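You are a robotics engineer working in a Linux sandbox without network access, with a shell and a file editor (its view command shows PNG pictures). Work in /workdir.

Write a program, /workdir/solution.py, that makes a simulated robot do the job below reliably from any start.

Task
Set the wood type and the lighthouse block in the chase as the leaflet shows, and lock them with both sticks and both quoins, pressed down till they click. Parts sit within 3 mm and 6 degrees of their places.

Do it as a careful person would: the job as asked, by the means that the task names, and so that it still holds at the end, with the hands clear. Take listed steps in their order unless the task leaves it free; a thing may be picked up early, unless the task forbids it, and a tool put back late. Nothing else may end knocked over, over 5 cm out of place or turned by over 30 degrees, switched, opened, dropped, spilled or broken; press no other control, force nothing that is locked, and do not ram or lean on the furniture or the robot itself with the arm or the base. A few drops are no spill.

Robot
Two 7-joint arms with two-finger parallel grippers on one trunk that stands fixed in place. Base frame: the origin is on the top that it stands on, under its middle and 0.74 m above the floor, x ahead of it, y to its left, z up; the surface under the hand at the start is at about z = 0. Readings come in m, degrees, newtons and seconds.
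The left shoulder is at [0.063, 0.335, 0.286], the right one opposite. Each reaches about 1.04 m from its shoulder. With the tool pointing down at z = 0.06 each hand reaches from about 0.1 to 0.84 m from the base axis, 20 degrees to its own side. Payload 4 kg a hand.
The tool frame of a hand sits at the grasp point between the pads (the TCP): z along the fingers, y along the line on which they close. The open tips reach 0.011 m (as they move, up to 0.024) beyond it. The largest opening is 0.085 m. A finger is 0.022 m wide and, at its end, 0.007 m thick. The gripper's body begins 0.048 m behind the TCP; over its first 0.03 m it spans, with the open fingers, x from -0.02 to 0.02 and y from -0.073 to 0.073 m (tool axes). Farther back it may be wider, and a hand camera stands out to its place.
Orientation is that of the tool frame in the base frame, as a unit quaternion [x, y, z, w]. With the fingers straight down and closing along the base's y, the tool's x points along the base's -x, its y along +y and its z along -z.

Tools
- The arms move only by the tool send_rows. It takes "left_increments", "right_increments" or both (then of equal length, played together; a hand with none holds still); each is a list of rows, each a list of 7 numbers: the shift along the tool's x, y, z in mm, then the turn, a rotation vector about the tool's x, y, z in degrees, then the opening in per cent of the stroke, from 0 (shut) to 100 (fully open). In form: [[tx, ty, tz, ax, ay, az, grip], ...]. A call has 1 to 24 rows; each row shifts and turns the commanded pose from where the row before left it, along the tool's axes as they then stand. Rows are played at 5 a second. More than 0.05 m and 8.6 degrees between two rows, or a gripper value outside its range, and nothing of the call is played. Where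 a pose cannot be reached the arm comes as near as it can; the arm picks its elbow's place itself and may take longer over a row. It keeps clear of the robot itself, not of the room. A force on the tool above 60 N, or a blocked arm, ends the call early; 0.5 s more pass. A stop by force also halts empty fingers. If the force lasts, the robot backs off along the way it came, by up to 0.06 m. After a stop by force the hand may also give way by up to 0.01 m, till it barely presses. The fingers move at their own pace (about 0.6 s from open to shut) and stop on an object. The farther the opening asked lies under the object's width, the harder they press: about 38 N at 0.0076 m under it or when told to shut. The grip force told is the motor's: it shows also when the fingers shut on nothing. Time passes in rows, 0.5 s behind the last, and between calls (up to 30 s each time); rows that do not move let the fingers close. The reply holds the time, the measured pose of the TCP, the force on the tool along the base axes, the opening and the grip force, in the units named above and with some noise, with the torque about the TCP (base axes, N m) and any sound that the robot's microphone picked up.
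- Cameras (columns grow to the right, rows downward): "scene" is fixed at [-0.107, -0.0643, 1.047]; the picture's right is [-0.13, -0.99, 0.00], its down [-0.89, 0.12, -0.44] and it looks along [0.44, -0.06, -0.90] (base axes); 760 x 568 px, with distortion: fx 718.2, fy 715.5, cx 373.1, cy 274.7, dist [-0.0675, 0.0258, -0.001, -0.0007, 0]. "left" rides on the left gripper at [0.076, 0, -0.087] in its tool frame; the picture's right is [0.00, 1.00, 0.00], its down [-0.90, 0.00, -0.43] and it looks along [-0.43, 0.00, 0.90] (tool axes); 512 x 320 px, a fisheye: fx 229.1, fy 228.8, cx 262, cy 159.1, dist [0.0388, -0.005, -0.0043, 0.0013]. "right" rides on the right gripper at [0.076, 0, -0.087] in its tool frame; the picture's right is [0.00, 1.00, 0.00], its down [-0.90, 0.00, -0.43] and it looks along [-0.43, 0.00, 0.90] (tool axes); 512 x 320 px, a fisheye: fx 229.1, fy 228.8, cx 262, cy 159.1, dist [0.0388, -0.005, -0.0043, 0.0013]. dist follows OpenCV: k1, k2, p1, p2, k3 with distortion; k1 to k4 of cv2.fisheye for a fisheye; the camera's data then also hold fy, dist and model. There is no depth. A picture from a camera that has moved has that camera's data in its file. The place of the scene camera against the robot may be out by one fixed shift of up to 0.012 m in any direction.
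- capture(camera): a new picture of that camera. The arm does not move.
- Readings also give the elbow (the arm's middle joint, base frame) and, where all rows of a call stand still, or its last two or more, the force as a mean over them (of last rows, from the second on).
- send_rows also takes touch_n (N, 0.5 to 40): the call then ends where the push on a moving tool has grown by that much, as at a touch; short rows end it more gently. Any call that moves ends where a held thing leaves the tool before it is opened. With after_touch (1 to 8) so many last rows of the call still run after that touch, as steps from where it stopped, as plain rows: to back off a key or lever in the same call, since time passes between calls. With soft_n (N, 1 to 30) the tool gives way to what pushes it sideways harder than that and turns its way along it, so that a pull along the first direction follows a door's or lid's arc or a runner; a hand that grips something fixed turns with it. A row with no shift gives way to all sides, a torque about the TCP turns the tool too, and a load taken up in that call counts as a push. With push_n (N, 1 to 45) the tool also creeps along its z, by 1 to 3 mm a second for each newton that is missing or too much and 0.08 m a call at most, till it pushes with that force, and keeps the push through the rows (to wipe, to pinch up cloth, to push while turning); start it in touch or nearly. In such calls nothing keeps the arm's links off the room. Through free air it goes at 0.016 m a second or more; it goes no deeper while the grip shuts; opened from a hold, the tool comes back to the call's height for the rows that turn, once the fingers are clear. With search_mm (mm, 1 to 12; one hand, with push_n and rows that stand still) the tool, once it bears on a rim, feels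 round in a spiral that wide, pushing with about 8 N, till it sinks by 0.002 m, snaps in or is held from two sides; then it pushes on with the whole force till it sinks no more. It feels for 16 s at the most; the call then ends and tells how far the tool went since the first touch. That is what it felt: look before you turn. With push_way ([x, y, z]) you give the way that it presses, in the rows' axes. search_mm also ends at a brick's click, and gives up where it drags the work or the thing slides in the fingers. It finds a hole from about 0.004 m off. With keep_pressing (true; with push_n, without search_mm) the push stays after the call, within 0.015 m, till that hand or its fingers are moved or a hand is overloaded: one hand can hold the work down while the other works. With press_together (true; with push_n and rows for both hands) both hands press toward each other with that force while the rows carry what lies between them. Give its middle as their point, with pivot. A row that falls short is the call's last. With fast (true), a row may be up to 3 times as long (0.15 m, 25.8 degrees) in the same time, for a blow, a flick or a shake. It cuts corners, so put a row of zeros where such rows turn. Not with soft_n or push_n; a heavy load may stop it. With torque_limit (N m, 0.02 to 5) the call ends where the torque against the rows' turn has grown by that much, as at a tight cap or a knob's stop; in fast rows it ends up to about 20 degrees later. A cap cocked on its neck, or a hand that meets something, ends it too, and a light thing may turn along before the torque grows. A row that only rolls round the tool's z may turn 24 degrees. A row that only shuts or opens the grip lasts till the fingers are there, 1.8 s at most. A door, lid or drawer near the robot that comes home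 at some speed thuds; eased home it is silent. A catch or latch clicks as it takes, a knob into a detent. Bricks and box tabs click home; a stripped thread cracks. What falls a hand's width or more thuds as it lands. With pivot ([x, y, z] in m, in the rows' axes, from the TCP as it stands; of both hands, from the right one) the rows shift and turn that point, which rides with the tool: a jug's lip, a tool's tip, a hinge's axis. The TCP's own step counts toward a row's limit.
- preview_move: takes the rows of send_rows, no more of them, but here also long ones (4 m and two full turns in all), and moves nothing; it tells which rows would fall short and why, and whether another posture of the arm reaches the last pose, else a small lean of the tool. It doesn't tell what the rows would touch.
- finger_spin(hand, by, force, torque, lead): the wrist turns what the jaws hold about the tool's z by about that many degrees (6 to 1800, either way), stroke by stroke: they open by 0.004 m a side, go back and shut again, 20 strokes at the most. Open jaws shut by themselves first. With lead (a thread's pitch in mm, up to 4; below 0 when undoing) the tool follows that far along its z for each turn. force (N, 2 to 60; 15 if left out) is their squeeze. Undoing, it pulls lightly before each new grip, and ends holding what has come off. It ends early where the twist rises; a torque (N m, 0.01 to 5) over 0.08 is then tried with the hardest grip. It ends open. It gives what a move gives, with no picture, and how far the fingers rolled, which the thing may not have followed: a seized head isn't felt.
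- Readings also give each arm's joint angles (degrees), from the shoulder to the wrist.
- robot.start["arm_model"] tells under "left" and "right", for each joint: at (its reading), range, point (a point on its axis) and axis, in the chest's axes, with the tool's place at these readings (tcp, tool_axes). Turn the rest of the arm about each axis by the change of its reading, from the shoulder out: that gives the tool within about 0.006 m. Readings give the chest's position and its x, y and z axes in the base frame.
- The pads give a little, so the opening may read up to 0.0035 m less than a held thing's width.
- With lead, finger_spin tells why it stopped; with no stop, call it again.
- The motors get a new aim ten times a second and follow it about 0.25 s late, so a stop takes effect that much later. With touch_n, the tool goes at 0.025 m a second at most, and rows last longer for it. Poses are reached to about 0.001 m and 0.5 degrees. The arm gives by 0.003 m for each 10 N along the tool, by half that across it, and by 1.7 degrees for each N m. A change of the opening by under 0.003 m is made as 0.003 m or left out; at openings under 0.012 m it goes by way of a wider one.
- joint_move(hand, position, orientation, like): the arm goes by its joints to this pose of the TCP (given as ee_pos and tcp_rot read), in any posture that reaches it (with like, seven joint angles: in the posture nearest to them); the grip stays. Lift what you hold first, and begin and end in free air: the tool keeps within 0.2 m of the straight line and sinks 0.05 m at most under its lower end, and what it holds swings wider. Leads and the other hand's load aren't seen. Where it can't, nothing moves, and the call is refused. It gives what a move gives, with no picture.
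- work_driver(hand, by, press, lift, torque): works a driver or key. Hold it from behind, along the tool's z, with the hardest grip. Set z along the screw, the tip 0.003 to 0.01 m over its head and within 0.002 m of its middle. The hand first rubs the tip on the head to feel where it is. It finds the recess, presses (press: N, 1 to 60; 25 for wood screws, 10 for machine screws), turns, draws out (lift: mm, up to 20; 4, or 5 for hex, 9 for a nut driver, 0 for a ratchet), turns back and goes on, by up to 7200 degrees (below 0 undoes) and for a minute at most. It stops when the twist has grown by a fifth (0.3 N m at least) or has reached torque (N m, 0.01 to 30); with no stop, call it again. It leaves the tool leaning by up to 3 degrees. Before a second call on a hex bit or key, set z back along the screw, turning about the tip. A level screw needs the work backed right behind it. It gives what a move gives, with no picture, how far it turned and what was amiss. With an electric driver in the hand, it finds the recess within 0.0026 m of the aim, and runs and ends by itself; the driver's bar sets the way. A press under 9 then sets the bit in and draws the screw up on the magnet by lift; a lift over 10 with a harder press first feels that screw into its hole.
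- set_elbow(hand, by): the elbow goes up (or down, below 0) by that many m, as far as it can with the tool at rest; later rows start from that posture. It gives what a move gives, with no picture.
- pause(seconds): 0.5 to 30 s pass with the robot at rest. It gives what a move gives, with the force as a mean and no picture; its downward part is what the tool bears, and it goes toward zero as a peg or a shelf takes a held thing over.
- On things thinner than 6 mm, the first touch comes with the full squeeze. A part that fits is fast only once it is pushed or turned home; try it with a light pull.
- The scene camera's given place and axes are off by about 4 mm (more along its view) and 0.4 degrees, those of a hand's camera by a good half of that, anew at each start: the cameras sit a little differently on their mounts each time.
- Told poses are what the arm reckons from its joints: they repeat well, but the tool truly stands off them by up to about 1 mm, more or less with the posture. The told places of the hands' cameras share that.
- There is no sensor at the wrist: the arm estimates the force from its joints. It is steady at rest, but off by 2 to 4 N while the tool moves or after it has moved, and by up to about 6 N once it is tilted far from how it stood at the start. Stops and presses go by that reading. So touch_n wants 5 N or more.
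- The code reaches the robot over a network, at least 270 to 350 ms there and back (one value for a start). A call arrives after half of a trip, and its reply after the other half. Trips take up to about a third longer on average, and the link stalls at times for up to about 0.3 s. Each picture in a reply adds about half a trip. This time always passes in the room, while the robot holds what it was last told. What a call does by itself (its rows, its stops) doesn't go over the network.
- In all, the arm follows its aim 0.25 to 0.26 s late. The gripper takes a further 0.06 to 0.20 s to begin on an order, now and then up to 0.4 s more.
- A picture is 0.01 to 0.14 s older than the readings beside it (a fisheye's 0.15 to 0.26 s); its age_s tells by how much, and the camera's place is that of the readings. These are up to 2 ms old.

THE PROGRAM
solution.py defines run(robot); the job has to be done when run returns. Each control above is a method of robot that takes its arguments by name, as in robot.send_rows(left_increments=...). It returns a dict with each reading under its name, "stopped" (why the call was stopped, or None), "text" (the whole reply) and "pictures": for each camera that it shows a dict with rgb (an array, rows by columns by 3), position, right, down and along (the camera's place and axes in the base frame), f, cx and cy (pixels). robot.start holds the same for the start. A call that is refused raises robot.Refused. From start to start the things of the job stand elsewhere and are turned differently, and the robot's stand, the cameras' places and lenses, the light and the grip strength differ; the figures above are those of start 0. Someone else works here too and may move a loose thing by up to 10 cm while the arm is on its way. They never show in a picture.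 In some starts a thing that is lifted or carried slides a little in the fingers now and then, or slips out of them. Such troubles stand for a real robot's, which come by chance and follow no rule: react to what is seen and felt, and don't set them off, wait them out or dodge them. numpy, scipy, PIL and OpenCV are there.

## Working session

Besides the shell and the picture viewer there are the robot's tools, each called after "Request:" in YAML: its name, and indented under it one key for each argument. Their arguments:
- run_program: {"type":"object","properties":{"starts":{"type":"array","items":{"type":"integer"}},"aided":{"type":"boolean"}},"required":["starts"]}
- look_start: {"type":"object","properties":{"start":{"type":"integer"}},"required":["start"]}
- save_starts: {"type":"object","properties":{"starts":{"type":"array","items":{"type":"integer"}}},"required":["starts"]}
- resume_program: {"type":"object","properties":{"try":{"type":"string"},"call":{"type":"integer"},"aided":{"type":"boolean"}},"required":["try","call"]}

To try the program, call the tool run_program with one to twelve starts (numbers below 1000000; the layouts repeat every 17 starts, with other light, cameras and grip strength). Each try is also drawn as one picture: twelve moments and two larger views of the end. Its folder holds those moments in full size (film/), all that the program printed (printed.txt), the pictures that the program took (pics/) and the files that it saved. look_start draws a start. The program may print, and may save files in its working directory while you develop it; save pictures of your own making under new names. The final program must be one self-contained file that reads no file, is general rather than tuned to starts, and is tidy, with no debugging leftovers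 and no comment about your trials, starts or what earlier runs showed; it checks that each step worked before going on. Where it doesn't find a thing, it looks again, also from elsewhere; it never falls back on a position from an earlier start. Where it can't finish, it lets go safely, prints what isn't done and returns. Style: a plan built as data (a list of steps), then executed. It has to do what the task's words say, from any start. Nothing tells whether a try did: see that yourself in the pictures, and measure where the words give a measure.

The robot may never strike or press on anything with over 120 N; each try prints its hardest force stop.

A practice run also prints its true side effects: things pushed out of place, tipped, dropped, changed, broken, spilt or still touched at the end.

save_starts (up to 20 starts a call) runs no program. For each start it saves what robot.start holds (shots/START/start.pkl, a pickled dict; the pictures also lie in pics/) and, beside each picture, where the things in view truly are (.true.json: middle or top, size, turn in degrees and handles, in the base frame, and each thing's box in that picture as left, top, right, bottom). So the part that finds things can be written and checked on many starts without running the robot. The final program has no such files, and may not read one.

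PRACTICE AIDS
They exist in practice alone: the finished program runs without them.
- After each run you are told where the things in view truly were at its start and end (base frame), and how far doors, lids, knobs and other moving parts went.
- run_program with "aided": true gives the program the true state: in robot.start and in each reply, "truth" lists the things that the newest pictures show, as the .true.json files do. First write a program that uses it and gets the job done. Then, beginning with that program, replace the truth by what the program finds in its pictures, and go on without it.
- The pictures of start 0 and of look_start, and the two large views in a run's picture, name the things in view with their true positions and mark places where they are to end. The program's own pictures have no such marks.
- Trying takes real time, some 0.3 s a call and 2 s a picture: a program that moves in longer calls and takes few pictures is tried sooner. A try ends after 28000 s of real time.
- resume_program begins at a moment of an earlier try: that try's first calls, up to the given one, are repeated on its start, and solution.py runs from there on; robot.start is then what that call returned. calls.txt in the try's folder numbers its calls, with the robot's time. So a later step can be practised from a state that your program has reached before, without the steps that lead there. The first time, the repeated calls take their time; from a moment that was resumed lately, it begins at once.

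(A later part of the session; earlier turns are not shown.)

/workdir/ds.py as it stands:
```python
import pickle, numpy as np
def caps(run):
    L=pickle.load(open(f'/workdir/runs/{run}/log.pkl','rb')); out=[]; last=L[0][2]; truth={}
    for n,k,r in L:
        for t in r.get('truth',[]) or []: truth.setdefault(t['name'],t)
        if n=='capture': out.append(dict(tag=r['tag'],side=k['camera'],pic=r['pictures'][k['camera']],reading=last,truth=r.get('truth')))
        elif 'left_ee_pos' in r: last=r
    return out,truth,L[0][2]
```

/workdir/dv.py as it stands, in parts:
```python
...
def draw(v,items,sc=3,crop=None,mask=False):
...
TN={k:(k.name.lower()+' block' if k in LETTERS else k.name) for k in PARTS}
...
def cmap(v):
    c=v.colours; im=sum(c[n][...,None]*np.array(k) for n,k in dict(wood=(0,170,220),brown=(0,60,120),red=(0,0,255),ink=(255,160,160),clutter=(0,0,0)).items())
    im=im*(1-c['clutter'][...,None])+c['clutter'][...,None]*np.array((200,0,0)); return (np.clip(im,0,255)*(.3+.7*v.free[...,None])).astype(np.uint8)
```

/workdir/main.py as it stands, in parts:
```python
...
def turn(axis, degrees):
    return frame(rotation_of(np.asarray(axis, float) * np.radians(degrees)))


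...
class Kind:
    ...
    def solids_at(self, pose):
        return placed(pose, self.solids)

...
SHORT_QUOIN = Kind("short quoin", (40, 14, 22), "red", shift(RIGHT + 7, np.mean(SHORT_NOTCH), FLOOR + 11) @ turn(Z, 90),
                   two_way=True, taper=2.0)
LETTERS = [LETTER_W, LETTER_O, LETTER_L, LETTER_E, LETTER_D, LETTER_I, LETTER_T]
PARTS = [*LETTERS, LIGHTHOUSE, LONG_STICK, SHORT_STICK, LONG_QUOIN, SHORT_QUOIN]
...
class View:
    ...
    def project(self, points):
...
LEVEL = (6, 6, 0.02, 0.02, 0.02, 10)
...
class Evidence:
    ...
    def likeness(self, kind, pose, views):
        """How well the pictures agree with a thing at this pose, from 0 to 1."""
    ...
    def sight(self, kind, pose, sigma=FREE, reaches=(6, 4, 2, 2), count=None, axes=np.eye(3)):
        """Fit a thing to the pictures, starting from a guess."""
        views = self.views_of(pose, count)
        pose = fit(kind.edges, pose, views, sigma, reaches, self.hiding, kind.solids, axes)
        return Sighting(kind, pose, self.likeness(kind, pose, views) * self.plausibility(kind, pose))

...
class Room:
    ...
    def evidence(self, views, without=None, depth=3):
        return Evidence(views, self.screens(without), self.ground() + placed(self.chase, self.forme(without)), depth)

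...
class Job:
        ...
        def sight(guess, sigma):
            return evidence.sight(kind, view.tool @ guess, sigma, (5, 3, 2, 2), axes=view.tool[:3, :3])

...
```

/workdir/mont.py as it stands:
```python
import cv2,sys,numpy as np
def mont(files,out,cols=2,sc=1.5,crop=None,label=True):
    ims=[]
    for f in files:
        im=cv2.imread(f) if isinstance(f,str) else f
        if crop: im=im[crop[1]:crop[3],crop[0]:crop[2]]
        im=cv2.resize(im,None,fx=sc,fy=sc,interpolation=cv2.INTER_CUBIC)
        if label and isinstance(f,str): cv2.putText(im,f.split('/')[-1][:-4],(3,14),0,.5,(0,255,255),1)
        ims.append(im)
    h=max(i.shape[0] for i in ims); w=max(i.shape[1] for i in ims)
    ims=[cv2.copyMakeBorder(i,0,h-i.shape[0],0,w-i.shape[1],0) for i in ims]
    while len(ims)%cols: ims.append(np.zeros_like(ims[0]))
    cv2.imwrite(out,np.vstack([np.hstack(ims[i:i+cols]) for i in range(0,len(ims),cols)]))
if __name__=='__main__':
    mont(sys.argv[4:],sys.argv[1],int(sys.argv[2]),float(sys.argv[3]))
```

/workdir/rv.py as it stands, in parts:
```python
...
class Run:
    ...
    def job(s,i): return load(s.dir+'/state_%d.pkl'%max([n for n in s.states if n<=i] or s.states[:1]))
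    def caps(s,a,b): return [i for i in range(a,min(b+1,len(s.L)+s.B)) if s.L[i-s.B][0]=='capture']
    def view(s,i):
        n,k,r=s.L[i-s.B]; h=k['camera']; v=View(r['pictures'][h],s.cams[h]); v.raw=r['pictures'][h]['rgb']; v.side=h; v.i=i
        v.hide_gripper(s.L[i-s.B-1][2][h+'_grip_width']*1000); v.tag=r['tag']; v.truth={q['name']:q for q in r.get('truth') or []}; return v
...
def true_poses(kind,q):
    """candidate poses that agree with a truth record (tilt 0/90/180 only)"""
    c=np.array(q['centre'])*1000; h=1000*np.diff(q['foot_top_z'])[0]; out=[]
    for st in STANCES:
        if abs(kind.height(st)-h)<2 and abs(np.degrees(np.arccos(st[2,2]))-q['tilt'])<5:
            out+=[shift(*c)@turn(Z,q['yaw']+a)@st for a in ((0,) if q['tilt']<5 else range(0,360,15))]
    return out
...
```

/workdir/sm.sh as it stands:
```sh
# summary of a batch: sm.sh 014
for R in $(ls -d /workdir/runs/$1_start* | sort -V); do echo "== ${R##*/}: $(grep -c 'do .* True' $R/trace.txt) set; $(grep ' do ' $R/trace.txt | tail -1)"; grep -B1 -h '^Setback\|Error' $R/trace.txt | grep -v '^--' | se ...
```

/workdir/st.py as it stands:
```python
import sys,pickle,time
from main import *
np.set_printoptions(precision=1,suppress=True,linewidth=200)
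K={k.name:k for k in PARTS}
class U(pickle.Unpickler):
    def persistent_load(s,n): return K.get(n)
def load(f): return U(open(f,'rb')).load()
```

Request:
run_program:
  starts: [10,11,12,13,14,15,16,0,4,5]
  aided: true

```text
start 10: the program ran to its end; ended at 1465 s after 523 calls; force stops 0; side effects: none; picture: runs/015_start10/film.png
truly, at the start (base frame, m): iron chase middle [0.304, -0.136, 0.01], turned 180.0 degrees; letter w block middle [0.447, 0.153, 0.018], turned 36.0 degrees; letter o block middle [0.248, 0.243, 0.021], turned -1.0 degrees; letter l block middle [0.281, 0.145, 0.021], turned -72.0 degrees; letter e block middle [0.281, 0.193, 0.021], turned -85.0 degrees; letter d block middle [0.358, 0.154, 0.021], turned 14.0 degrees; letter i block middle [0.207, 0.292, 0.021], turned -172.0 degrees; letter t block middle [0.315, 0.291, 0.021], turned 167.0 degrees; lighthouse block middle [0.4, -0.338, 0.021], turned 90.0 degrees; short stick middle [0.392, -0.446, 0.019], turned -159.0 degrees; long stick middle [0.243, -0.358, 0.019], turned -105.0 degrees; short quoin middle [0.372, -0.509, 0.016], turned -95.0 degrees; long quoin middle [0.325, -0.381, 0.016], turned 90.0 degrees; forme leaflet middle [0.608, -0.102, 0.133], turned -92.0 degrees; furniture board middle [0.34, -0.4, 0.005], turned -90.0 degrees; type board middle [0.311, 0.187, 0.005], turned -89.0 degrees
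truly, at the end (base frame, m): iron chase middle [0.304, -0.136, 0.01], turned 180.0 degrees; letter w block middle [0.372, -0.172, 0.018], turned 180.0 degrees; letter o block middle [0.336, -0.172, 0.018], turned 0.0 degrees; letter l block middle [0.31, -0.172, 0.018], turned 179.0 degrees; letter e block middle [0.38, -0.128, 0.018], turned 180.0 degrees; letter d block middle [0.354, -0.128, 0.018], turned 180.0 degrees; letter i block middle [0.333, -0.128, 0.018], turned 0.0 degrees; letter t block middle [0.312, -0.128, 0.018], turned 180.0 degrees; lighthouse block middle [0.271, -0.149, 0.018], turned 179.0 degrees; short stick middle [0.236, -0.149, 0.016], turned 89.0 degrees; long stick middle [0.31, -0.098, 0.016], turned 0.0 degrees; short quoin middle [0.22, -0.149, 0.017], turned 179.0 degrees; long quoin middle [0.317, -0.084, 0.017], turned 180.0 degrees; blue t-shirt middle [0.331, 0.438, 0.032], its own corners (two of the hem, then the upper outer ends) [[0.335, 0.359, 0.001], [0.327, 0.431, 0.001], [0.429, 0.487, 0.001], [0.254, 0.383, 0.001]], the middle of its top edge [0.353, 0.522, 0.005], 21% lying open; yellow cloth middle [0.327, -0.725, 0.021], its own corners [[0.269, -0.7, 0.001], [0.299, -0.81, 0.001], [0.358, -0.815, 0.001], [0.422, -0.613, 0.002]], 27% lying open; furniture board middle [0.34, -0.4, 0.005], turned -90.0 degrees
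The forme is set and locked.
calls 524 t 1485 cpu 58 MB 259

start 11: the program ran to its end; ended at 1112 s after 424 calls; force stops 0; side effects: none; picture: runs/015_start11/film.png
truly, at the start (base frame, m): iron chase middle [0.3, -0.15, 0.01], turned -90.0 degrees; letter w block middle [0.238, 0.201, 0.021], turned -124.0 degrees; letter o block middle [0.182, 0.127, 0.017], turned -165.0 degrees; letter l block middle [0.245, 0.061, 0.021], turned 149.0 degrees; letter e block middle [0.339, 0.179, 0.021], turned -11.0 degrees; letter d block middle [0.343, 0.25, 0.021], turned -20.0 degrees; letter i block middle [0.396, 0.178, 0.021], turned 120.0 degrees; letter t block middle [0.394, 0.268, 0.021], turned -174.0 degrees; lighthouse block middle [0.348, -0.393, 0.021], turned -128.0 degrees; short stick middle [0.451, -0.509, 0.019], turned 119.0 degrees; long stick middle [0.214, -0.425, 0.018], turned -139.0 degrees; short quoin middle [0.326, -0.509, 0.016], turned -97.0 degrees; long quoin middle [0.413, -0.264, 0.007], turned -39.0 degrees; forme leaflet middle [0.604, -0.112, 0.133], turned -91.0 degrees; furniture board middle [0.34, -0.4, 0.005], turned -90.0 degrees; type board middle [0.319, 0.156, 0.005], turned -87.0 degrees
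truly, at the end (base frame, m): iron chase middle [0.3, -0.15, 0.01], turned -90.0 degrees; letter w block middle [0.336, -0.082, 0.018], turned -90.0 degrees; letter o block middle [0.336, -0.117, 0.018], turned -90.0 degrees; letter l block middle [0.336, -0.144, 0.018], turned -90.0 degrees; letter e block middle [0.292, -0.073, 0.018], turned -90.0 degrees; letter d block middle [0.292, -0.1, 0.018], turned -90.0 degrees; letter i block middle [0.292, -0.121, 0.018], turned -90.0 degrees; letter t block middle [0.292, -0.142, 0.018], turned -90.0 degrees; lighthouse block middle [0.313, -0.183, 0.018], turned -90.0 degrees; short stick middle [0.313, -0.218, 0.016], turned 0.0 degrees; long stick middle [0.262, -0.144, 0.016], turned 90.0 degrees; short quoin middle [0.313, -0.234, 0.017], turned 90.0 degrees; long quoin middle [0.247, -0.137, 0.017], turned 90.0 degrees; blue t-shirt middle [0.331, 0.438, 0.032], its own corners (two of the hem, then the upper outer ends) [[0.335, 0.359, 0.001], [0.327, 0.431, 0.001], [0.429, 0.487, 0.001], [0.254, 0.383, 0.001]], the middle of its top edge [0.353, 0.522, 0.005], 21% lying open; yellow cloth middle [0.327, -0.725, 0.021], its own corners [[0.269, -0.7, 0.001], [0.299, -0.81, 0.001], [0.358, -0.815, 0.001], [0.422, -0.613, 0.002]], 27% lying open; furniture board middle [0.34, -0.4, 0.005], turned -90.0 degrees
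The forme is set and locked.
calls 425 t 1256 cpu 58 MB 249

start 12: the program ran to its end; ended at 956 s after 372 calls; force stops 0; side effects: none; picture: runs/015_start12/film.png
truly, at the start (base frame, m): iron chase middle [0.265, -0.11, 0.01], turned -5.0 degrees; letter w block middle [0.279, 0.267, 0.021], turned 178.0 degrees; letter o block middle [0.247, 0.19, 0.021], turned -178.0 degrees; letter l block middle [0.217, 0.134, 0.021], turned -104.0 degrees; letter e block middle [0.172, 0.302, 0.021], turned 120.0 degrees; letter d block middle [0.383, 0.334, 0.021], turned 175.0 degrees; letter i block middle [0.389, 0.171, 0.021], turned -16.0 degrees; letter t block middle [0.131, 0.193, 0.016], turned 8.0 degrees; lighthouse block middle [0.358, -0.271, 0.021], turned -179.0 degrees; short stick middle [0.424, -0.478, 0.007], turned -128.0 degrees; long stick middle [0.206, -0.29, 0.019], turned 91.0 degrees; short quoin middle [0.371, -0.369, 0.016], turned 98.0 degrees; long quoin middle [0.256, -0.272, 0.016], turned 134.0 degrees; forme leaflet middle [0.562, -0.036, 0.133], turned -80.0 degrees; furniture board middle [0.29, -0.35, 0.005], turned -90.0 degrees; type board middle [0.27, 0.23, 0.005], turned -90.0 degrees
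truly, at the end (base frame, m): iron chase middle [0.265, -0.11, 0.01], turned -5.0 degrees; letter w block middle [0.2, -0.068, 0.018], turned -5.0 degrees; letter o block middle [0.236, -0.071, 0.018], turned -5.0 degrees; letter l block middle [0.262, -0.073, 0.018], turned -5.0 degrees; letter e block middle [0.188, -0.111, 0.018], turned -5.0 degrees; letter d block middle [0.214, -0.113, 0.018], turned -5.0 degrees; letter i block middle [0.235, -0.115, 0.018], turned 175.0 degrees; letter t block middle [0.256, -0.117, 0.018], turned -5.0 degrees; lighthouse block middle [0.299, -0.099, 0.018], turned -5.0 degrees; short stick middle [0.389, -0.076, 0.007], turned 86.0 degrees; long stick middle [0.255, -0.147, 0.016], turned -6.0 degrees; short quoin middle [0.371, -0.369, 0.016], turned 98.0 degrees; long quoin middle [0.256, -0.272, 0.016], turned 134.0 degrees; blue t-shirt middle [0.281, 0.488, 0.032], its own corners (two of the hem, then the upper outer ends) [[0.285, 0.409, 0.001], [0.277, 0.481, 0.001], [0.379, 0.537, 0.001], [0.204, 0.433, 0.001]], the middle of its top edge [0.303, 0.572, 0.005], 21% lying open; yellow cloth middle [0.277, -0.675, 0.021], its own corners [[0.219, -0.65, 0.001], [0.249, -0.76, 0.001], [0.308, -0.765, 0.001], [0.372, -0.563, 0.002]], 27% lying open; furniture board middle [0.29, -0.35, 0.005], turned -90.0 degrees
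Not done: short stick, long quoin, short quoin.
calls 373 t 1062 cpu 56 MB 249

start 13: the program ran to its end; ended at 1142 s after 439 calls; force stops 0; side effects: none; picture: runs/015_start13/film.png
truly, at the start (base frame, m): iron chase middle [0.258, -0.076, 0.01], turned 172.0 degrees; letter w block middle [0.197, 0.278, 0.021], turned 2.0 degrees; letter o block middle [0.305, 0.334, 0.021], turned -173.0 degrees; letter l block middle [0.379, 0.176, 0.021], turned 105.0 degrees; letter e block middle [0.282, 0.176, 0.021], turned 38.0 degrees; letter d block middle [0.137, 0.154, 0.016], turned 85.0 degrees; letter i block middle [0.201, 0.107, 0.019], turned -7.0 degrees; letter t block middle [0.219, 0.175, 0.021], turned 88.0 degrees; lighthouse block middle [0.25, -0.289, 0.021], turned 102.0 degrees; short stick middle [0.419, -0.443, 0.01], turned -101.0 degrees; long stick middle [0.175, -0.351, 0.019], turned -95.0 degrees; short quoin middle [0.206, -0.427, 0.016], turned 160.0 degrees; long quoin middle [0.282, -0.389, 0.016], turned 141.0 degrees; forme leaflet middle [0.553, -0.081, 0.133], turned -94.0 degrees; furniture board middle [0.264, -0.358, 0.005], turned -95.0 degrees; type board middle [0.277, 0.231, 0.005], turned -84.0 degrees
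truly, at the end (base frame, m): iron chase middle [0.259, -0.076, 0.01], turned 172.0 degrees; letter w block middle [0.321, -0.121, 0.018], turned 172.0 degrees; letter o block middle [0.286, -0.116, 0.018], turned -8.0 degrees; letter l block middle [0.26, -0.112, 0.018], turned 172.0 degrees; letter e block middle [0.336, -0.078, 0.018], turned 172.0 degrees; letter d block middle [0.309, -0.074, 0.018], turned 172.0 degrees; letter i block middle [0.288, -0.071, 0.018], turned -8.0 degrees; letter t block middle [0.268, -0.069, 0.018], turned 172.0 degrees; lighthouse block middle [0.224, -0.085, 0.018], turned 172.0 degrees; short stick middle [0.419, -0.443, 0.01], turned -101.0 degrees; long stick middle [0.27, -0.038, 0.016], turned -8.0 degrees; short quoin middle [0.206, -0.427, 0.016], turned 161.0 degrees; long quoin middle [0.282, -0.389, 0.016], turned 141.0 degrees; blue t-shirt middle [0.281, 0.488, 0.032], its own corners (two of the hem, then the upper outer ends) [[0.285, 0.409, 0.001], [0.277, 0.481, 0.001], [0.379, 0.537, 0.001], [0.204, 0.433, 0.001]], the middle of its top edge [0.303, 0.572, 0.005], 21% lying open; yellow cloth middle [0.277, -0.675, 0.021], its own corners [[0.219, -0.65, 0.001], [0.249, -0.76, 0.001], [0.308, -0.765, 0.001], [0.372, -0.563, 0.002]], 27% lying open; furniture board middle [0.264, -0.358, 0.005], turned -95.0 degrees
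Not done: long stick, short stick, long quoin, sho
calls 440 t 1260 cpu 66 MB 269

start 14: the program ran to its end; ended at 1195 s after 459 calls; force stops 0; side effects: none; picture: runs/015_start14/film.png
truly, at the start (base frame, m): iron chase middle [0.234, -0.072, 0.01], turned 65.0 degrees; letter w block middle [0.407, 0.253, 0.018], turned 54.0 degrees; letter o block middle [0.168, 0.259, 0.021], turned 86.0 degrees; letter l block middle [0.33, 0.258, 0.021], turned 38.0 degrees; letter e block middle [0.377, 0.32, 0.021], turned 135.0 degrees; letter d block middle [0.181, 0.13, 0.021], turned 24.0 degrees; letter i block middle [0.351, 0.161, 0.021], turned -90.0 degrees; letter t block middle [0.252, 0.244, 0.021], turned 13.0 degrees; lighthouse block middle [0.329, -0.266, 0.021], turned 127.0 degrees; short stick middle [0.359, -0.415, 0.019], turned -36.0 degrees; long stick middle [0.2, -0.35, 0.019], turned -90.0 degrees; short quoin middle [0.247, -0.435, 0.016], turned -127.0 degrees; long quoin middle [0.262, -0.375, 0.016], turned -173.0 degrees; forme leaflet middle [0.56, -0.062, 0.133], turned -97.0 degrees; furniture board middle [0.29, -0.35, 0.005], turned -90.0 degrees
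truly, at the end (base frame, m): iron chase middle [0.234, -0.072, 0.01], turned 65.0 degrees; letter w block middle [0.173, -0.119, 0.018], turned 65.0 degrees; letter o block middle [0.188, -0.087, 0.018], turned 65.0 degrees; letter l block middle [0.199, -0.063, 0.018], turned 65.0 degrees; letter e block middle [0.21, -0.145, 0.018], turned 65.0 degrees; letter d block middle [0.221, -0.121, 0.018], turned 65.0 degrees; letter i block middle [0.23, -0.102, 0.018], turned -115.0 degrees; letter t block middle [0.238, -0.083, 0.018], turned 65.0 degrees; lighthouse block middle [0.236, -0.037, 0.018], turned 65.0 degrees; short stick middle [0.359, -0.415, 0.019], turned -36.0 degrees; long stick middle [0.266, -0.094, 0.016], turned 65.0 degrees; short quoin middle [0.254, -0.435, 0.016], turned -130.0 degrees; long quoin middle [0.265, -0.375, 0.016], turned -174.0 degrees; blue t-shirt middle [0.281, 0.488, 0.032], its own corners (two of the hem, then the upper outer ends) [[0.285, 0.409, 0.001], [0.277, 0.481, 0.001], [0.379, 0.537, 0.001], [0.204, 0.433, 0.001]], the middle of its top edge [0.303, 0.572, 0.005], 21% lying open; yellow cloth middle [0.277, -0.675, 0.021], its own corners [[0.219, -0.65, 0.001], [0.249, -0.76, 0.001], [0.308, -0.765, 0.001], [0.372, -0.563, 0.002]], 27% lying open; furniture board middle [0.29, -0.35, 0.005], turned -90.0 degrees
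Not done: long stick, short stick, long quoin, sho
calls 460 t 1299 cpu 73 MB 238

start 15: the program ran to its end; ended at 997 s after 388 calls; force stops 0; side effects: none; picture: runs/015_start15/film.png
truly, at the start (base frame, m): iron chase middle [0.319, -0.189, 0.01], turned -129.0 degrees; letter w block middle [0.404, 0.236, 0.021], turned 72.0 degrees; letter o block middle [0.442, 0.082, 0.021], turned -61.0 degrees; letter l block middle [0.237, 0.242, 0.021], turned 145.0 degrees; letter e block middle [0.214, 0.001, 0.012], turned -98.0 degrees; letter d block middle [0.186, 0.133, 0.017], turned 55.0 degrees; letter i block middle [0.348, 0.151, 0.021], turned 130.0 degrees; letter t block middle [0.261, 0.152, 0.021], turned -166.0 degrees; lighthouse block middle [0.412, -0.407, 0.021], turned 130.0 degrees; short stick middle [0.443, -0.577, 0.007], turned 2.0 degrees; long stick middle [0.255, -0.523, 0.019], turned 62.0 degrees; short quoin middle [0.351, -0.573, 0.013], turned -73.0 degrees; long quoin middle [0.318, -0.359, 0.016], turned 83.0 degrees; forme leaflet middle [0.613, -0.18, 0.133], turned -86.0 degrees; furniture board middle [0.34, -0.45, 0.005], turned -90.0 degrees; type board middle [0.325, 0.152, 0.005], turned -83.0 degrees
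truly, at the end (base frame, m): iron chase middle [0.32, -0.189, 0.01], turned -129.0 degrees; letter w block middle [0.39, -0.159, 0.018], turned -129.0 degrees; letter o block middle [0.368, -0.186, 0.018], turned 51.0 degrees; letter l block middle [0.351, -0.207, 0.018], turned -129.0 degrees; letter e block middle [0.361, -0.125, 0.018], turned -129.0 degrees; letter d block middle [0.345, -0.145, 0.018], turned -129.0 degrees; letter i block middle [0.331, -0.161, 0.018], turned -129.0 degrees; letter t block middle [0.318, -0.177, 0.018], turned -129.0 degrees; lighthouse block middle [0.309, -0.223, 0.018], turned -129.0 degrees; short stick middle [0.271, -0.479, 0.016], turned 0.0 degrees; long stick middle [0.294, -0.161, 0.016], turned -129.0 degrees; short quoin middle [0.351, -0.573, 0.013], turned -73.0 degrees; long quoin middle [0.318, -0.359, 0.016], turned 83.0 degrees; furniture board middle [0.34, -0.45, 0.005], turned -90.0 degrees; yellow cloth middle [0.327, -0.775, 0.021], its own corners [[0.269, -0.75, 0.001], [0.299, -0.86, 0.001], [0.358, -0.865, 0.001], [0.422, -0.663, 0.002]], 27% lying open; blue t-shirt middle [0.331, 0.388, 0.032], its own corners (two of the hem, then the upper outer ends) [[0.335, 0.309, 0.001], [0.327, 0.381, 0.001], [0.429, 0.437, 0.001], [0.254, 0.333, 0.001]], the middle of its top edge [0.353, 0.472, 0.005], 21% lying open
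Not done: short stick, long quoin, short quoin.
calls 389 t 1068 cpu 70 MB 249

start 16: the program ran to its end; ended at 1104 s after 433 calls; force stops 0; side effects: none; picture: runs/015_start16/film.png
truly, at the start (base frame, m): iron chase middle [0.236, -0.074, 0.01], turned -8.0 degrees; letter w block middle [0.387, 0.249, 0.021], turned 165.0 degrees; letter o block middle [0.207, 0.233, 0.021], turned -165.0 degrees; letter l block middle [0.342, 0.17, 0.021], turned -54.0 degrees; letter e block middle [0.155, 0.352, 0.016], turned -56.0 degrees; letter d block middle [0.265, 0.324, 0.021], turned 173.0 degrees; letter i block middle [0.228, 0.116, 0.021], turned 5.0 degrees; letter t block middle [0.153, 0.16, 0.021], turned 44.0 degrees; lighthouse block middle [0.303, -0.378, 0.021], turned -83.0 degrees; short stick middle [0.406, -0.378, 0.019], turned 136.0 degrees; long stick middle [0.202, -0.244, 0.018], turned -156.0 degrees; short quoin middle [0.271, -0.451, 0.016], turned 88.0 degrees; long quoin middle [0.354, -0.192, 0.007], turned 172.0 degrees; forme leaflet middle [0.555, -0.101, 0.133], turned -81.0 degrees; furniture board middle [0.286, -0.355, 0.005], turned -89.0 degrees; type board middle [0.275, 0.228, 0.005], turned -87.0 degrees
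truly, at the end (base frame, m): iron chase middle [0.236, -0.074, 0.01], turned -8.0 degrees; letter w block middle [0.173, -0.029, 0.018], turned -8.0 degrees; letter o block middle [0.208, -0.034, 0.018], turned 172.0 degrees; letter l block middle [0.234, -0.038, 0.018], turned -8.0 degrees; letter e block middle [0.159, -0.072, 0.018], turned -8.0 degrees; letter d block middle [0.185, -0.075, 0.018], turned -8.0 degrees; letter i block middle [0.206, -0.078, 0.018], turned -8.0 degrees; letter t block middle [0.227, -0.081, 0.018], turned -8.0 degrees; lighthouse block middle [0.271, -0.065, 0.018], turned -8.0 degrees; short stick middle [0.305, -0.07, 0.016], turned 82.0 degrees; long stick middle [0.225, -0.111, 0.016], turned 172.0 degrees; short quoin middle [0.321, -0.072, 0.017], turned 172.0 degrees; long quoin middle [0.216, -0.124, 0.017], turned 172.0 degrees; blue t-shirt middle [0.281, 0.488, 0.032], its own corners (two of the hem, then the upper outer ends) [[0.285, 0.409, 0.001], [0.277, 0.481, 0.001], [0.379, 0.537, 0.001], [0.204, 0.433, 0.001]], the middle of its top edge [0.303, 0.572, 0.005], 21% lying open; yellow cloth middle [0.277, -0.675, 0.021], its own corners [[0.219, -0.65, 0.001], [0.249, -0.76, 0.001], [0.308, -0.765, 0.001], [0.372, -0.563, 0.002]], 27% lying open; furniture board middle [0.286, -0.355, 0.005], turned -89.0 degrees
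The forme is set and locked.
calls 434 t 1239 cpu 63 MB 244

start 0: the program ran to its end; ended at 1651 s after 684 calls; force stops 0; side effects: none; picture: runs/015_start0/film.png
truly, at the start (base frame, m): iron chase middle [0.345, -0.117, 0.01], turned -105.0 degrees; letter w block middle [0.284, 0.27, 0.021], turned -59.0 degrees; letter o block middle [0.388, 0.138, 0.021], turned -91.0 degrees; letter l block middle [0.443, 0.176, 0.021], turned 26.0 degrees; letter e block middle [0.471, 0.269, 0.012], turned 67.0 degrees; letter d block middle [0.35, 0.288, 0.021], turned 153.0 degrees; letter i block middle [0.206, 0.164, 0.021], turned -169.0 degrees; letter t block middle [0.258, 0.127, 0.021], turned -75.0 degrees; lighthouse block middle [0.4, -0.338, 0.021], turned 90.0 degrees; short stick middle [0.417, -0.507, 0.019], turned 118.0 degrees; long stick middle [0.286, -0.496, 0.019], turned -38.0 degrees; short quoin middle [0.43, -0.416, 0.016], turned -101.0 degrees; long quoin middle [0.297, -0.321, 0.016], turned -104.0 degrees; forme leaflet middle [0.588, -0.147, 0.133], turned -89.0 degrees; furniture board middle [0.34, -0.4, 0.005], turned -90.0 degrees; type board middle [0.322, 0.185, 0.005], turned -85.0 degrees
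truly, at the end (base frame, m): iron chase middle [0.274, -0.114, 0.01], turned -112.0 degrees; letter w block middle [0.333, -0.064, 0.018], turned -112.0 degrees; letter o block middle [0.319, -0.097, 0.018], turned 68.0 degrees; letter l block middle [0.309, -0.122, 0.018], turned -112.0 degrees; letter e block middle [0.295, -0.04, 0.018], turned -112.0 degrees; letter d block middle [0.285, -0.064, 0.018], turned -112.0 degrees; letter i block middle [0.277, -0.084, 0.018], turned 68.0 degrees; letter t block middle [0.269, -0.103, 0.018], turned -112.0 degrees; lighthouse block middle [0.274, -0.15, 0.018], turned -112.0 degrees; short stick middle [0.26, -0.183, 0.016], turned 158.0 degrees; long stick middle [0.241, -0.094, 0.016], turned 68.0 degrees; short quoin middle [0.371, -0.32, 0.02], turned -90.0 degrees; long quoin middle [0.23, -0.082, 0.017], turned 68.0 degrees; blue t-shirt middle [0.331, 0.438, 0.032], its own corners (two of the hem, then the upper outer ends) [[0.335, 0.359, 0.001], [0.327, 0.431, 0.001], [0.429, 0.487, 0.001], [0.254, 0.383, 0.001]], the middle of its top edge [0.353, 0.522, 0.005], 21% lying open; yellow cloth middle [0.327, -0.725, 0.021], its own corners [[0.269, -0.7, 0.001], [0.299, -0.81, 0.001], [0.358, -0.815, 0.001], [0.422, -0.613, 0.002]], 27% lying open; furniture board middle [0.34, -0.4, 0.005], turned -90.0 degrees
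Not done: short quoin.
calls 685 t 1781 cpu 109 MB 282

start 4: the program ran to its end; ended at 1458 s after 572 calls; force stops 0; side effects: none; picture: runs/015_start4/film.png
truly, at the start (base frame, m): iron chase middle [0.258, -0.075, 0.01], turned 150.0 degrees; letter w block middle [0.132, 0.262, 0.018], turned -78.0 degrees; letter o block middle [0.192, 0.135, 0.021], turned -126.0 degrees; letter l block middle [0.328, 0.183, 0.021], turned 31.0 degrees; letter e block middle [0.249, 0.212, 0.021], turned 8.0 degrees; letter d block middle [0.214, 0.283, 0.021], turned -30.0 degrees; letter i block middle [0.39, 0.22, 0.021], turned 170.0 degrees; letter t block middle [0.213, 0.364, 0.013], turned -139.0 degrees; lighthouse block middle [0.309, -0.276, 0.021], turned -21.0 degrees; short stick middle [0.354, -0.403, 0.019], turned -93.0 degrees; long stick middle [0.163, -0.342, 0.019], turned -108.0 degrees; short quoin middle [0.302, -0.446, 0.016], turned 77.0 degrees; long quoin middle [0.221, -0.355, 0.016], turned -71.0 degrees; forme leaflet middle [0.54, -0.04, 0.133], turned -94.0 degrees; type board middle [0.27, 0.23, 0.005], turned -90.0 degrees; furniture board middle [0.271, -0.354, 0.005], turned -93.0 degrees
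truly, at the end (base frame, m): iron chase middle [0.258, -0.075, 0.01], turned 150.0 degrees; letter w block middle [0.3, -0.14, 0.018], turned 150.0 degrees; letter o block middle [0.269, -0.122, 0.018], turned 150.0 degrees; letter l block middle [0.246, -0.109, 0.018], turned 150.0 degrees; letter e block middle [0.329, -0.106, 0.018], turned 150.0 degrees; letter d block middle [0.306, -0.093, 0.018], turned 150.0 degrees; letter i block middle [0.287, -0.082, 0.018], turned 150.0 degrees; letter t block middle [0.27, -0.072, 0.018], turned 150.0 degrees; lighthouse block middle [0.223, -0.07, 0.018], turned 150.0 degrees; short stick middle [0.192, -0.053, 0.016], turned 60.0 degrees; long stick middle [0.282, -0.045, 0.016], turned -30.0 degrees; short quoin middle [0.178, -0.045, 0.017], turned -30.0 degrees; long quoin middle [0.296, -0.036, 0.017], turned -30.0 degrees; blue t-shirt middle [0.281, 0.488, 0.032], its own corners (two of the hem, then the upper outer ends) [[0.285, 0.409, 0.001], [0.277, 0.481, 0.001], [0.379, 0.537, 0.001], [0.204, 0.433, 0.001]], the middle of its top edge [0.303, 0.572, 0.005], 21% lying open; yellow cloth middle [0.277, -0.675, 0.021], its own corners [[0.219, -0.65, 0.001], [0.249, -0.76, 0.001], [0.308, -0.765, 0.001], [0.372, -0.563, 0.002]], 27% lying open; furniture board middle [0.271, -0.354, 0.005], turned -93.0 degrees
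The forme is set and locked.
calls 573 t 1549 cpu 85 MB 275

start 5: the program ran to its end; ended at 1482 s after 553 calls; force stops 0; side effects: none; picture: runs/015_start5/film.png
truly, at the start (base frame, m): iron chase middle [0.245, -0.197, 0.01], turned 12.0 degrees; letter w block middle [0.408, 0.152, 0.02], turned 37.0 degrees; letter o block middle [0.212, 0.249, 0.021], turned 121.0 degrees; letter l block middle [0.316, 0.208, 0.021], turned -95.0 degrees; letter e block middle [0.177, 0.059, 0.021], turned 145.0 degrees; letter d block middle [0.333, 0.159, 0.021], turned 2.0 degrees; letter i block middle [0.124, 0.239, 0.007], turned 153.0 degrees; letter t block middle [0.163, 0.172, 0.021], turned -116.0 degrees; lighthouse block middle [0.35, -0.388, 0.021], turned 90.0 degrees; short stick middle [0.142, -0.429, 0.007], turned -80.0 degrees; long stick middle [0.417, -0.472, 0.018], turned -27.0 degrees; short quoin middle [0.224, -0.506, 0.016], turned -21.0 degrees; long quoin middle [0.242, -0.362, 0.016], turned 128.0 degrees; forme leaflet middle [0.532, -0.165, 0.133], turned -90.0 degrees; furniture board middle [0.29, -0.45, 0.005], turned -90.0 degrees; yellow cloth middle [0.277, -0.775, 0.021], its own corners [[0.219, -0.75, 0.001], [0.249, -0.86, 0.001], [0.308, -0.865, 0.001], [0.372, -0.663, 0.002]], 27% lying open
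truly, at the end (base frame, m): iron chase middle [0.245, -0.197, 0.01], turned 12.0 degrees; letter w block middle [0.171, -0.176, 0.018], turned 12.0 degrees; letter o block middle [0.205, -0.169, 0.018], turned 12.0 degrees; letter l block middle [0.231, -0.164, 0.018], turned 12.0 degrees; letter e block middle [0.172, -0.221, 0.018], turned 12.0 degrees; letter d block middle [0.198, -0.216, 0.018], turned 12.0 degrees; letter i block middle [0.218, -0.211, 0.018], turned -168.0 degrees; letter t block middle [0.238, -0.207, 0.018], turned 12.0 degrees; lighthouse block middle [0.274, -0.177, 0.018], turned 12.0 degrees; short stick middle [0.309, -0.17, 0.016], turned -78.0 degrees; long stick middle [0.247, -0.236, 0.016], turned 12.0 degrees; short quoin middle [0.324, -0.167, 0.017], turned 12.0 degrees; long quoin middle [0.243, -0.251, 0.017], turned -168.0 degrees; furniture board middle [0.29, -0.45, 0.005], turned -90.0 degrees; blue t-shirt middle [0.281, 0.388, 0.032], its own corners (two of the hem, then the upper outer ends) [[0.285, 0.309, 0.001], [0.277, 0.381, 0.001], [0.379, 0.437, 0.001], [0.204, 0.333, 0.001]], the middle of its top edge [0.303, 0.472, 0.005], 21% lying open; yellow cloth middle [0.277, -0.775, 0.021], its own corners [[0.219, -0.75, 0.001], [0.249, -0.86, 0.001], [0.308, -0.865, 0.001], [0.372, -0.663, 0.002]], 27% lying open
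The forme is set and locked.
calls 554 t 1631 cpu 114 MB 259
```

```bash
cd /workdir && bash sm.sh 015 7
```

```text
== 015_start0: 11 set; 511-683 do sq False t=1777
  38-52 calibrate_camera	the chase is not where it was.
  263-264 insert	the right arm : the held thing left the tool; 
  279-281 put_down	the left arm : the held thing left the tool; 
  333-334 insert	the left arm : the held thing left the tool; 
== 015_start4: 12 set; 513-570 do sq True t=1542
== 015_start5: 12 set; 497-552 do sq True t=1625
  209-209 inspect	the left arm has no free route.
      (+4)
  234-239 pick	the letter I does not lie as it did.
  470-480 insert	something is in the way of the left hand.
== 015_start10: 12 set; 461-521 do sq True t=1475
  78-85 pick	something is in the way of the right hand.
  93-98 pick	the letter O does not lie as it did.
  198-204 pick	the letter I does not lie as it did.
      (+8)
  420-423 pick	the long quoin does not lie as it did.
  491-496 pick	the short quoin does not lie as it did.
== 015_start11: 12 set; 366-422 do sq True t=1247
== 015_start12: 9 set; 303-370 do ss False t=1053
  328-330 put_down	the right arm : the held thing left the tool; 
  332-336 inspect ss 0.68 [388. -75.   7.] lean 0 turns 2	no hand can get at the short stick.
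  337-339 inspect ss 0.61 [388. -75.   7.] lean 0 turns 2	no hand can get at the short stick.
  340-342 inspect ss 0.62 [388. -75.   7.] lean 0 turns 2	no hand can get at the short stick.
      (+3)
  352-354 inspect ss 0.61 [388. -75.   7.] lean 0 turns 2	no hand can get at the short stick.
  355-357 inspect ss 0.62 [388. -75.   7.] lean 0 turns 2	no hand can get at the short stick.
== 015_start13: 8 set; 244-437 do ls False t=1254
  291-295 inspect ls 0.49 [271. -40.  14.] lean 6 turns 0	no hand can get at the long stick.
  406-410 inspect ls 0.51 [270. -39.  14.] lean 5 turns 0	no hand can get at the long stick.
== 015_start14: 8 set; 258-457 do ls False t=1289
  176-179 pick	the letter I does not lie as it did.
  204-209 pick	the letter T does not lie as it did.
  260-267 pick	the left arm : the held thing left the tool; 
  276-278 pick	the long stick does not lie as it did.
      (+2)
  337-338 insert	the left arm : the held thing left the tool; 
      (+1)
== 015_start15: 9 set; 305-387 do ss False t=1064
  323-326 pick	the short stick does not lie as it did.
      (+12)
== 015_start16: 12 set; 376-431 do sq True t=1231
  136-138 put_down	the right arm was stopped: the arm fell short.
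```

```bash
cd /workdir && echo 13; sed -n '/do lb/,$p' runs/015_start13/trace.txt | cut -c1-110 | head -42; echo 14;  sed -n '/do lb/,$p' runs/015_start14/trace.txt | cut -c1-110 | tail -n +22 | head -48
```

```text
13
221-244 do lb True t=671
244-249 inspect ls 0.60 [ 175. -349.   18.] lean 0 turns 0
249-255 pick right w 14.1/14.0 tz -0.71
  felt [-0. -0. -1.] 3.0 -1.0
255-261 put_down 
261-266 inspect ls 0.77 [271. 219.  18.] lean 0 turns 0
266-272 pick left w 14.1/14.0 tz -1.00
   grip 0.46 [-0.2  0.1  0. ] [ 0. -0.  0.]
   chase 0.70 [0.2 0.8] yaw -0.12
  felt [-0.  0. -1.] 3.0 0.4
  felt [-0.1 -1.   0. ] 3.0 0.4
  felt [ 1.  -0.1 -0. ] 3.0 0.6
272-281 insert 
  press long stick -0.8 0
  press long stick -0.64 0
281-289 press True
   chase 0.73 [-0.4 -0.1] yaw 0.10
  home? long stick [-0.  -0.3 -0. ] 1.1 0.22
291-295 inspect ls 0.49 [271. -40.  14.] lean 6 turns 0
Setback: no hand can get at the long stick.
296-298 inspect ls 0.56 [270. -39.  16.] lean 0 turns 0
  press long stick -0.6 0
  press long stick -0.64 0
298-306 press True
   chase 0.72 [-0.1  0.2] yaw -0.01
  home? long stick [-0.  -0.4  0. ] 1.2 0.22
308-312 inspect ls 0.62 [270. -39.  16.] lean 0 turns 0
  press long stick -0.5 0
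  press long stick -0.54 0
312-320 press True
   chase 0.72 [ 0.1 -0. ] yaw 0.02
  home? long stick [-0.  -0.4 -0. ] 1.3 0.22
322-326 inspect ls 0.61 [270. -39.  16.] lean 0 turns 0
  press long stick -0.42 0
  press long stick -0.76 0
326-334 press True
   chase 0.72 [-0. -0.] yaw -0.01
  home? long stick [-0.  -0.4 -0. ] 1.1 0.23
336-340 inspect ls 0.63 [270. -39.  16.] lean 0 turns 0
  press long stick -0.48 0
  press long stick -0.63 0
340-348 press True
14
327-332 inspect ls 0.67 [269. 219.  18.] lean 0 turns 0
332-337 pick left w 14.1/14.0 tz -1.00
337-338 insert SETBACK
Setback: the left arm was stopped: stopped in row 7 (left hand): the held thing left the tool; the commanded p
340-345 inspect ls 0.67 [299. 156.  20.] lean 0 turns 0
345-351 pick left w 14.1/14.0 tz -1.00
351-352 insert SETBACK
Setback: the left arm was stopped: stopped in row 15 (left hand): the held thing left the tool; the commanded 
354-358 inspect ls 0.80 [274. -90.  30.] lean 0 turns 0
358-367 pick right w 14.1/14.0 tz -1.00
   grip 0.63 [ 0.1 -0.1  0. ] [-0.  -0.1 -0. ]
   chase 0.64 [-0.1  0.6] yaw -0.18
  felt [ 0.  0. -1.] 3.0 -0.0
  felt [-0.9  0.4 -0. ] 3.0 0.8
  felt [-0.4 -0.9 -0. ] 3.0 -0.3
367-376 insert 
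  press long stick 0.13 0
  press long stick -0.0 0
376-384 press True
   chase 0.68 [ 0.5 -0.1] yaw -0.06
  home? long stick [-0.   0.8  0. ] 0.1 0.16
386-391 inspect ls 0.63 [264. -94.  15.] lean 1 turns 0
  press long stick 0.12 0
  press long stick -0.31 0
391-399 press True
   chase 0.55 [ 0.2 -0.2] yaw -0.01
  home? long stick [0.  0.8 0. ] 0.3 0.13
401-405 inspect ls 0.46 [265. -95.  16.] lean 0 turns 0
  press long stick -0.08 0
  press long stick -0.01 0
405-413 press True
   chase 0.58 [-0.1  0.1] yaw 0.03
  home? long stick [0.  0.4 0. ] 0.1 0.24
415-419 inspect ls 0.54 [265. -94.  18.] lean 0 turns 0
  press long stick -0.08 0
  press long stick -0.21 0
419-427 press True
   chase 0.56 [ 0.2 -0. ] yaw -0.08
  home? long stick [0.  0.5 0. ] 0.0 0.28
429-433 inspect ls 0.53 [265. -94.  17.] lean 1 turns 0
  press long stick -0.08 0
  press long stick -0.01 0
433-441 press True
   chase 0.58 [-0.2  0.2] yaw 0.03
  home? long stick [0.  0.4 0. ] 0.1 0.14
443-447 inspect ls 0.46 [264. -94.  18.] lean 3 turns 0
  press long stick -0.08 0
  press long stick 0.1 0
```

```bash
cd /workdir && echo 0; sed -n '/do lq/,$p' runs/015_start0/trace.txt | cut -c1-110 | head -32; echo 15;  sed -n '/do ls/,$p' runs/015_start15/trace.txt | cut -c1-110 | head -14; cat pic.py lg.py tr.py
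```

```text
0
455-511 do lq True t=1376
511-515 inspect sq 0.79 [ 429. -417.   16.] lean 0 turns 1
515-520 pick right w 40.0/40.0 tz -0.87
  felt [-0. -0. -1.] 3.0 1.3
520-526 put_down 
526-528 inspect sq 0.53 [ 369. -322.   20.] lean 0 turns 0
528-534 pick right w 14.1/14.0 tz -1.00
  felt [-0. -0. -1.] 3.0 -0.2
534-539 put_down 
539-541 inspect sq 0.59 [ 371. -320.   20.] lean 0 turns 0
541-546 pick right w 14.1/14.0 tz -1.00
  felt [-0. -0. -1.] 3.0 0.1
546-551 put_down 
551-553 inspect sq 0.57 [ 370. -320.   20.] lean 0 turns 0
553-558 pick right w 14.1/14.0 tz -1.00
  felt [-0. -0. -1.] 3.0 0.1
558-563 put_down 
563-565 inspect sq 0.57 [ 370. -321.   20.] lean 0 turns 0
565-570 pick right w 14.1/14.0 tz -1.00
  felt [-0. -0. -1.] 3.0 0.2
570-575 put_down 
575-577 inspect sq 0.57 [ 370. -321.   20.] lean 0 turns 0
577-582 pick right w 14.1/14.0 tz -1.00
  felt [-0. -0. -1.] 3.0 0.0
582-587 put_down 
587-589 inspect sq 0.58 [ 370. -320.   20.] lean 0 turns 0
589-594 pick right w 14.1/14.0 tz -1.00
  felt [-0. -0. -1.] 3.0 0.1
594-599 put_down 
599-601 inspect sq 0.57 [ 370. -321.   20.] lean 0 turns 0
601-606 pick right w 14.1/14.0 tz -1.00
  felt [-0. -0. -1.] 3.0 0.2
15
272-305 do ls True t=884
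305-310 inspect ss 0.67 [ 443. -577.    7.] lean 0 turns 2
310-316 pick right w 18.9/19.0 tz -0.97
  felt [-0. -0. -1.] 3.0 -0.2
316-321 put_down 
321-323 inspect ss 0.73 [ 272. -479.   16.] lean 0 turns 2
323-326 pick SETBACK
Setback: the short stick does not lie as it did.
327-329 inspect ss 0.67 [ 272. -478.   16.] lean 0 turns 2
329-331 pick SETBACK
Setback: the short stick does not lie as it did.
332-334 inspect ss 0.66 [ 272. -479.   16.] lean 0 turns 2
334-336 pick SETBACK
Setback: the short stick does not lie as it did.
"""python pic.py RUN cols scale idx...: montage of logged captures -> v/a.png (idx are call numbers of trace.txt)"""
import sys,pickle,glob,cv2,os
from mont import mont
run=sorted(glob.glob('/workdir/runs/*%s*'%sys.argv[1]))[-1]; L=pickle.load(open(run+'/log.pkl','rb')); B=L[0][1].get('base',0); ims=[]
for i in map(int,sys.argv[4:]):
    while L[i-B][0]!='capture': i+=1
    im=next(iter(L[i-B][2]['pictures'].values()))['rgb'][...,::-1].copy(); cv2.putText(im,str(i),(3,14),0,.5,(0,255,255),1); ims.append(im)
mont(ims,'/workdir/v/a.png',int(sys.argv[2]),float(sys.argv[3]))
"""python lg.py RUN first last: calls in the program's chase frame"""
import sys,pickle,glob,re
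from main import *
np.set_printoptions(precision=1,suppress=True,linewidth=200,floatmode='fixed')
run='/workdir/rp' if sys.argv[1]=='rp' else sorted(glob.glob('/workdir/runs/*%s*'%sys.argv[1]))[-1]; L=pickle.load(open(run+'/log.pkl','rb')); B=L[0][1].get('base',0)
def rp(r,h): return frame(Rotation.from_quat(r[h+'_tcp_rot']).as_matrix(),np.array(r[h+'_ee_pos'])*1000)
K={k.name:k for k in PARTS}
for i in range(int(sys.argv[2]),min(len(L)+B,int(sys.argv[3])+1)):
    n,k,r=L[i-B]; t=r['tag']; c=t['chase'] if t and t['chase'] is not None and len(sys.argv)<5 else np.eye(4)
    if n=='capture': print(i,'capture'); continue
    h='left' if 'left_increments' in k or k.get('hand')=='left' else 'right'
    T=inverse(c)@rp(r,h); w=r[h+'_grip_width']*1000; rows=k.get(h+'_increments',[]); s=''
    if t and h in t['held']:
        nme,g=t['held'][h]; s='part %s'%((T@g)[:3,3]-(K[nme].place[:3,3] if len(sys.argv)<5 else 0))
    print(i,h[0],len(rows),'tip',apply(T,(0,0,tip_reach(w))),s,'y%.0f'%yaw_of(T),'zx',T[:2,2]*57.3,'w%.1f'%w,'F',c[:3,:3].T@r[h+'_wrist_force'],
      ' '.join('%s=%s'%(a[:5],b) for a,b in k.items() if 'incr' not in a and a not in('position','orientation','like')),(r['stopped'] or '')[:17],*[l for l in r['text'].split('\n') if re.search('sound|click|heard',l)])
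"""python tr.py RUN pattern idx..: truth in the program's chase frame, relative to place"""
import sys,pickle,glob,re
from main import *
from dv import TN
np.set_printoptions(precision=1,suppress=True,linewidth=200,floatmode='fixed')
run=sorted(glob.glob('/workdir/runs/*%s*'%sys.argv[1]))[-1]; L=pickle.load(open(run+'/log.pkl','rb')); B=L[0][1].get('base',0); K={v:k for k,v in TN.items()}
for i in map(int,sys.argv[3:]):
    r=L[i-B][2]; c=r['tag']['chase']; o=[]
    for q in r.get('truth') or []:
        if re.search(sys.argv[2],q['name']) and q['name'] in K:
            k=K[q['name']]; o.append('%s %s y%.0f t%d h%d-%d'%(k.name[7] if k in LETTERS else k.name,apply(inverse(c),np.array(q['centre'])*1000)-k.place[:3,3],(q['yaw']-yaw_of(c)+45)%90-45,q['tilt'],*np.round(np.array(q['foot_top_z'])*1000)))
    print(i,' | '.join(o))
```

```bash
cd /workdir && cat > t9.py <<'E'
"""t9.py run:capture:kind[:place] ... : true-pose likeness details + crops with colour map"""
from rv import *
from dv import cmap
np.set_printoptions(precision=2)
KK={(k.name[7:] if k in LETTERS else ''.join(w[0] for w in k.name.split())):k for k in PARTS}
ims=[]
for a in sys.argv[1:]:
    run,i,k=a.split(':'); k=KK[k]; R=Run(run); i=R.caps(int(i),int(i)+9)[0]; v=R.view(i); job=R.job(i); job.room.chase=v.tag['chase']; ev=job.room.evidence([v],k)
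    q=v.truth.get(TN[k]) or next(R.L[j][2]['truth'] and x for j in range(i-R.B,0,-1) for x in R.L[j][2].get('truth') or [] if x['name']==TN[k])
    def merit(s): ev.likeness(k,s.pose,[v]); return ev.detail[3]*(.3+ev.detail[0])*(.3+ev.detail[1])
    ps=true_poses(k,q); ps=[p@turn(Z,90) for p in ps]+ps if k is SHORT_QUOIN else ps
    s=max((ev.sight(k,p,LEVEL) for p in ps),key=merit); l=ev.likeness(k,s.pose,[v])
    print(a,i,'%.2f %.2f'%(s.score,l),ev.detail,'off',s.centre-np.array(q['centre'])*1000,'gain',v.camera.gain)
    c=v.project(s.centre).astype(int); r=60 if k.half.max()<50 else 120
    def crop(im): im=cv2.copyMakeBorder(im,r,r,r,r,0); return cv2.resize(im[c[1]:c[1]+2*r,c[0]:c[0]+2*r],(300,300),interpolation=cv2.INTER_CUBIC)
    ims.append(np.concatenate([cv2.resize(draw(v,[(k.edges,s.pose,[*ev.hiding,*k.solids_at(s.pose)])],3,(s.centre,r),True),(300,300),interpolation=cv2.INTER_AREA),crop(cmap(v))],0))
mont(ims,'/workdir/v/a.png',6,1)
E
python t9.py 015_start13:290:ls 015_start14:385:ls 015_start15:325:ss 015_start10:200:I 015_start10:422:lq 015_start10:495:sq
```

```text
015_start13:290:ls 291 0.38 0.39 [1.  1.  1.  0.9] off [-0.02 -0.18 -0.  ] gain [1.   1.   1.04]
015_start14:385:ls 386 0.28 0.29 [1.   1.   1.   0.68] off [-0.92  0.44  0.  ] gain [1.   1.   0.99]
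015_start15:325:ss 326 0.02 0.02 [0.23 1.   1.   0.52] off [-0.75  0.27  0.  ] gain [1.   1.   1.01]
015_start10:200:I 204 0.54 0.54 [0.96 0.84 1.   0.8 ] off [-1.18  1.86 -0.  ] gain [0.97 1.   1.07]
015_start10:422:lq 423 0.34 0.34 [0.7 1.  1.  0.8] off [-0.72  1.73 -0.  ] gain [0.97 1.   1.07]
015_start10:495:sq 496 0.64 0.64 [0.99 1.   1.   0.8 ] off [-0.35 -0.04 -0.  ] gain [1.   1.   1.03]
```

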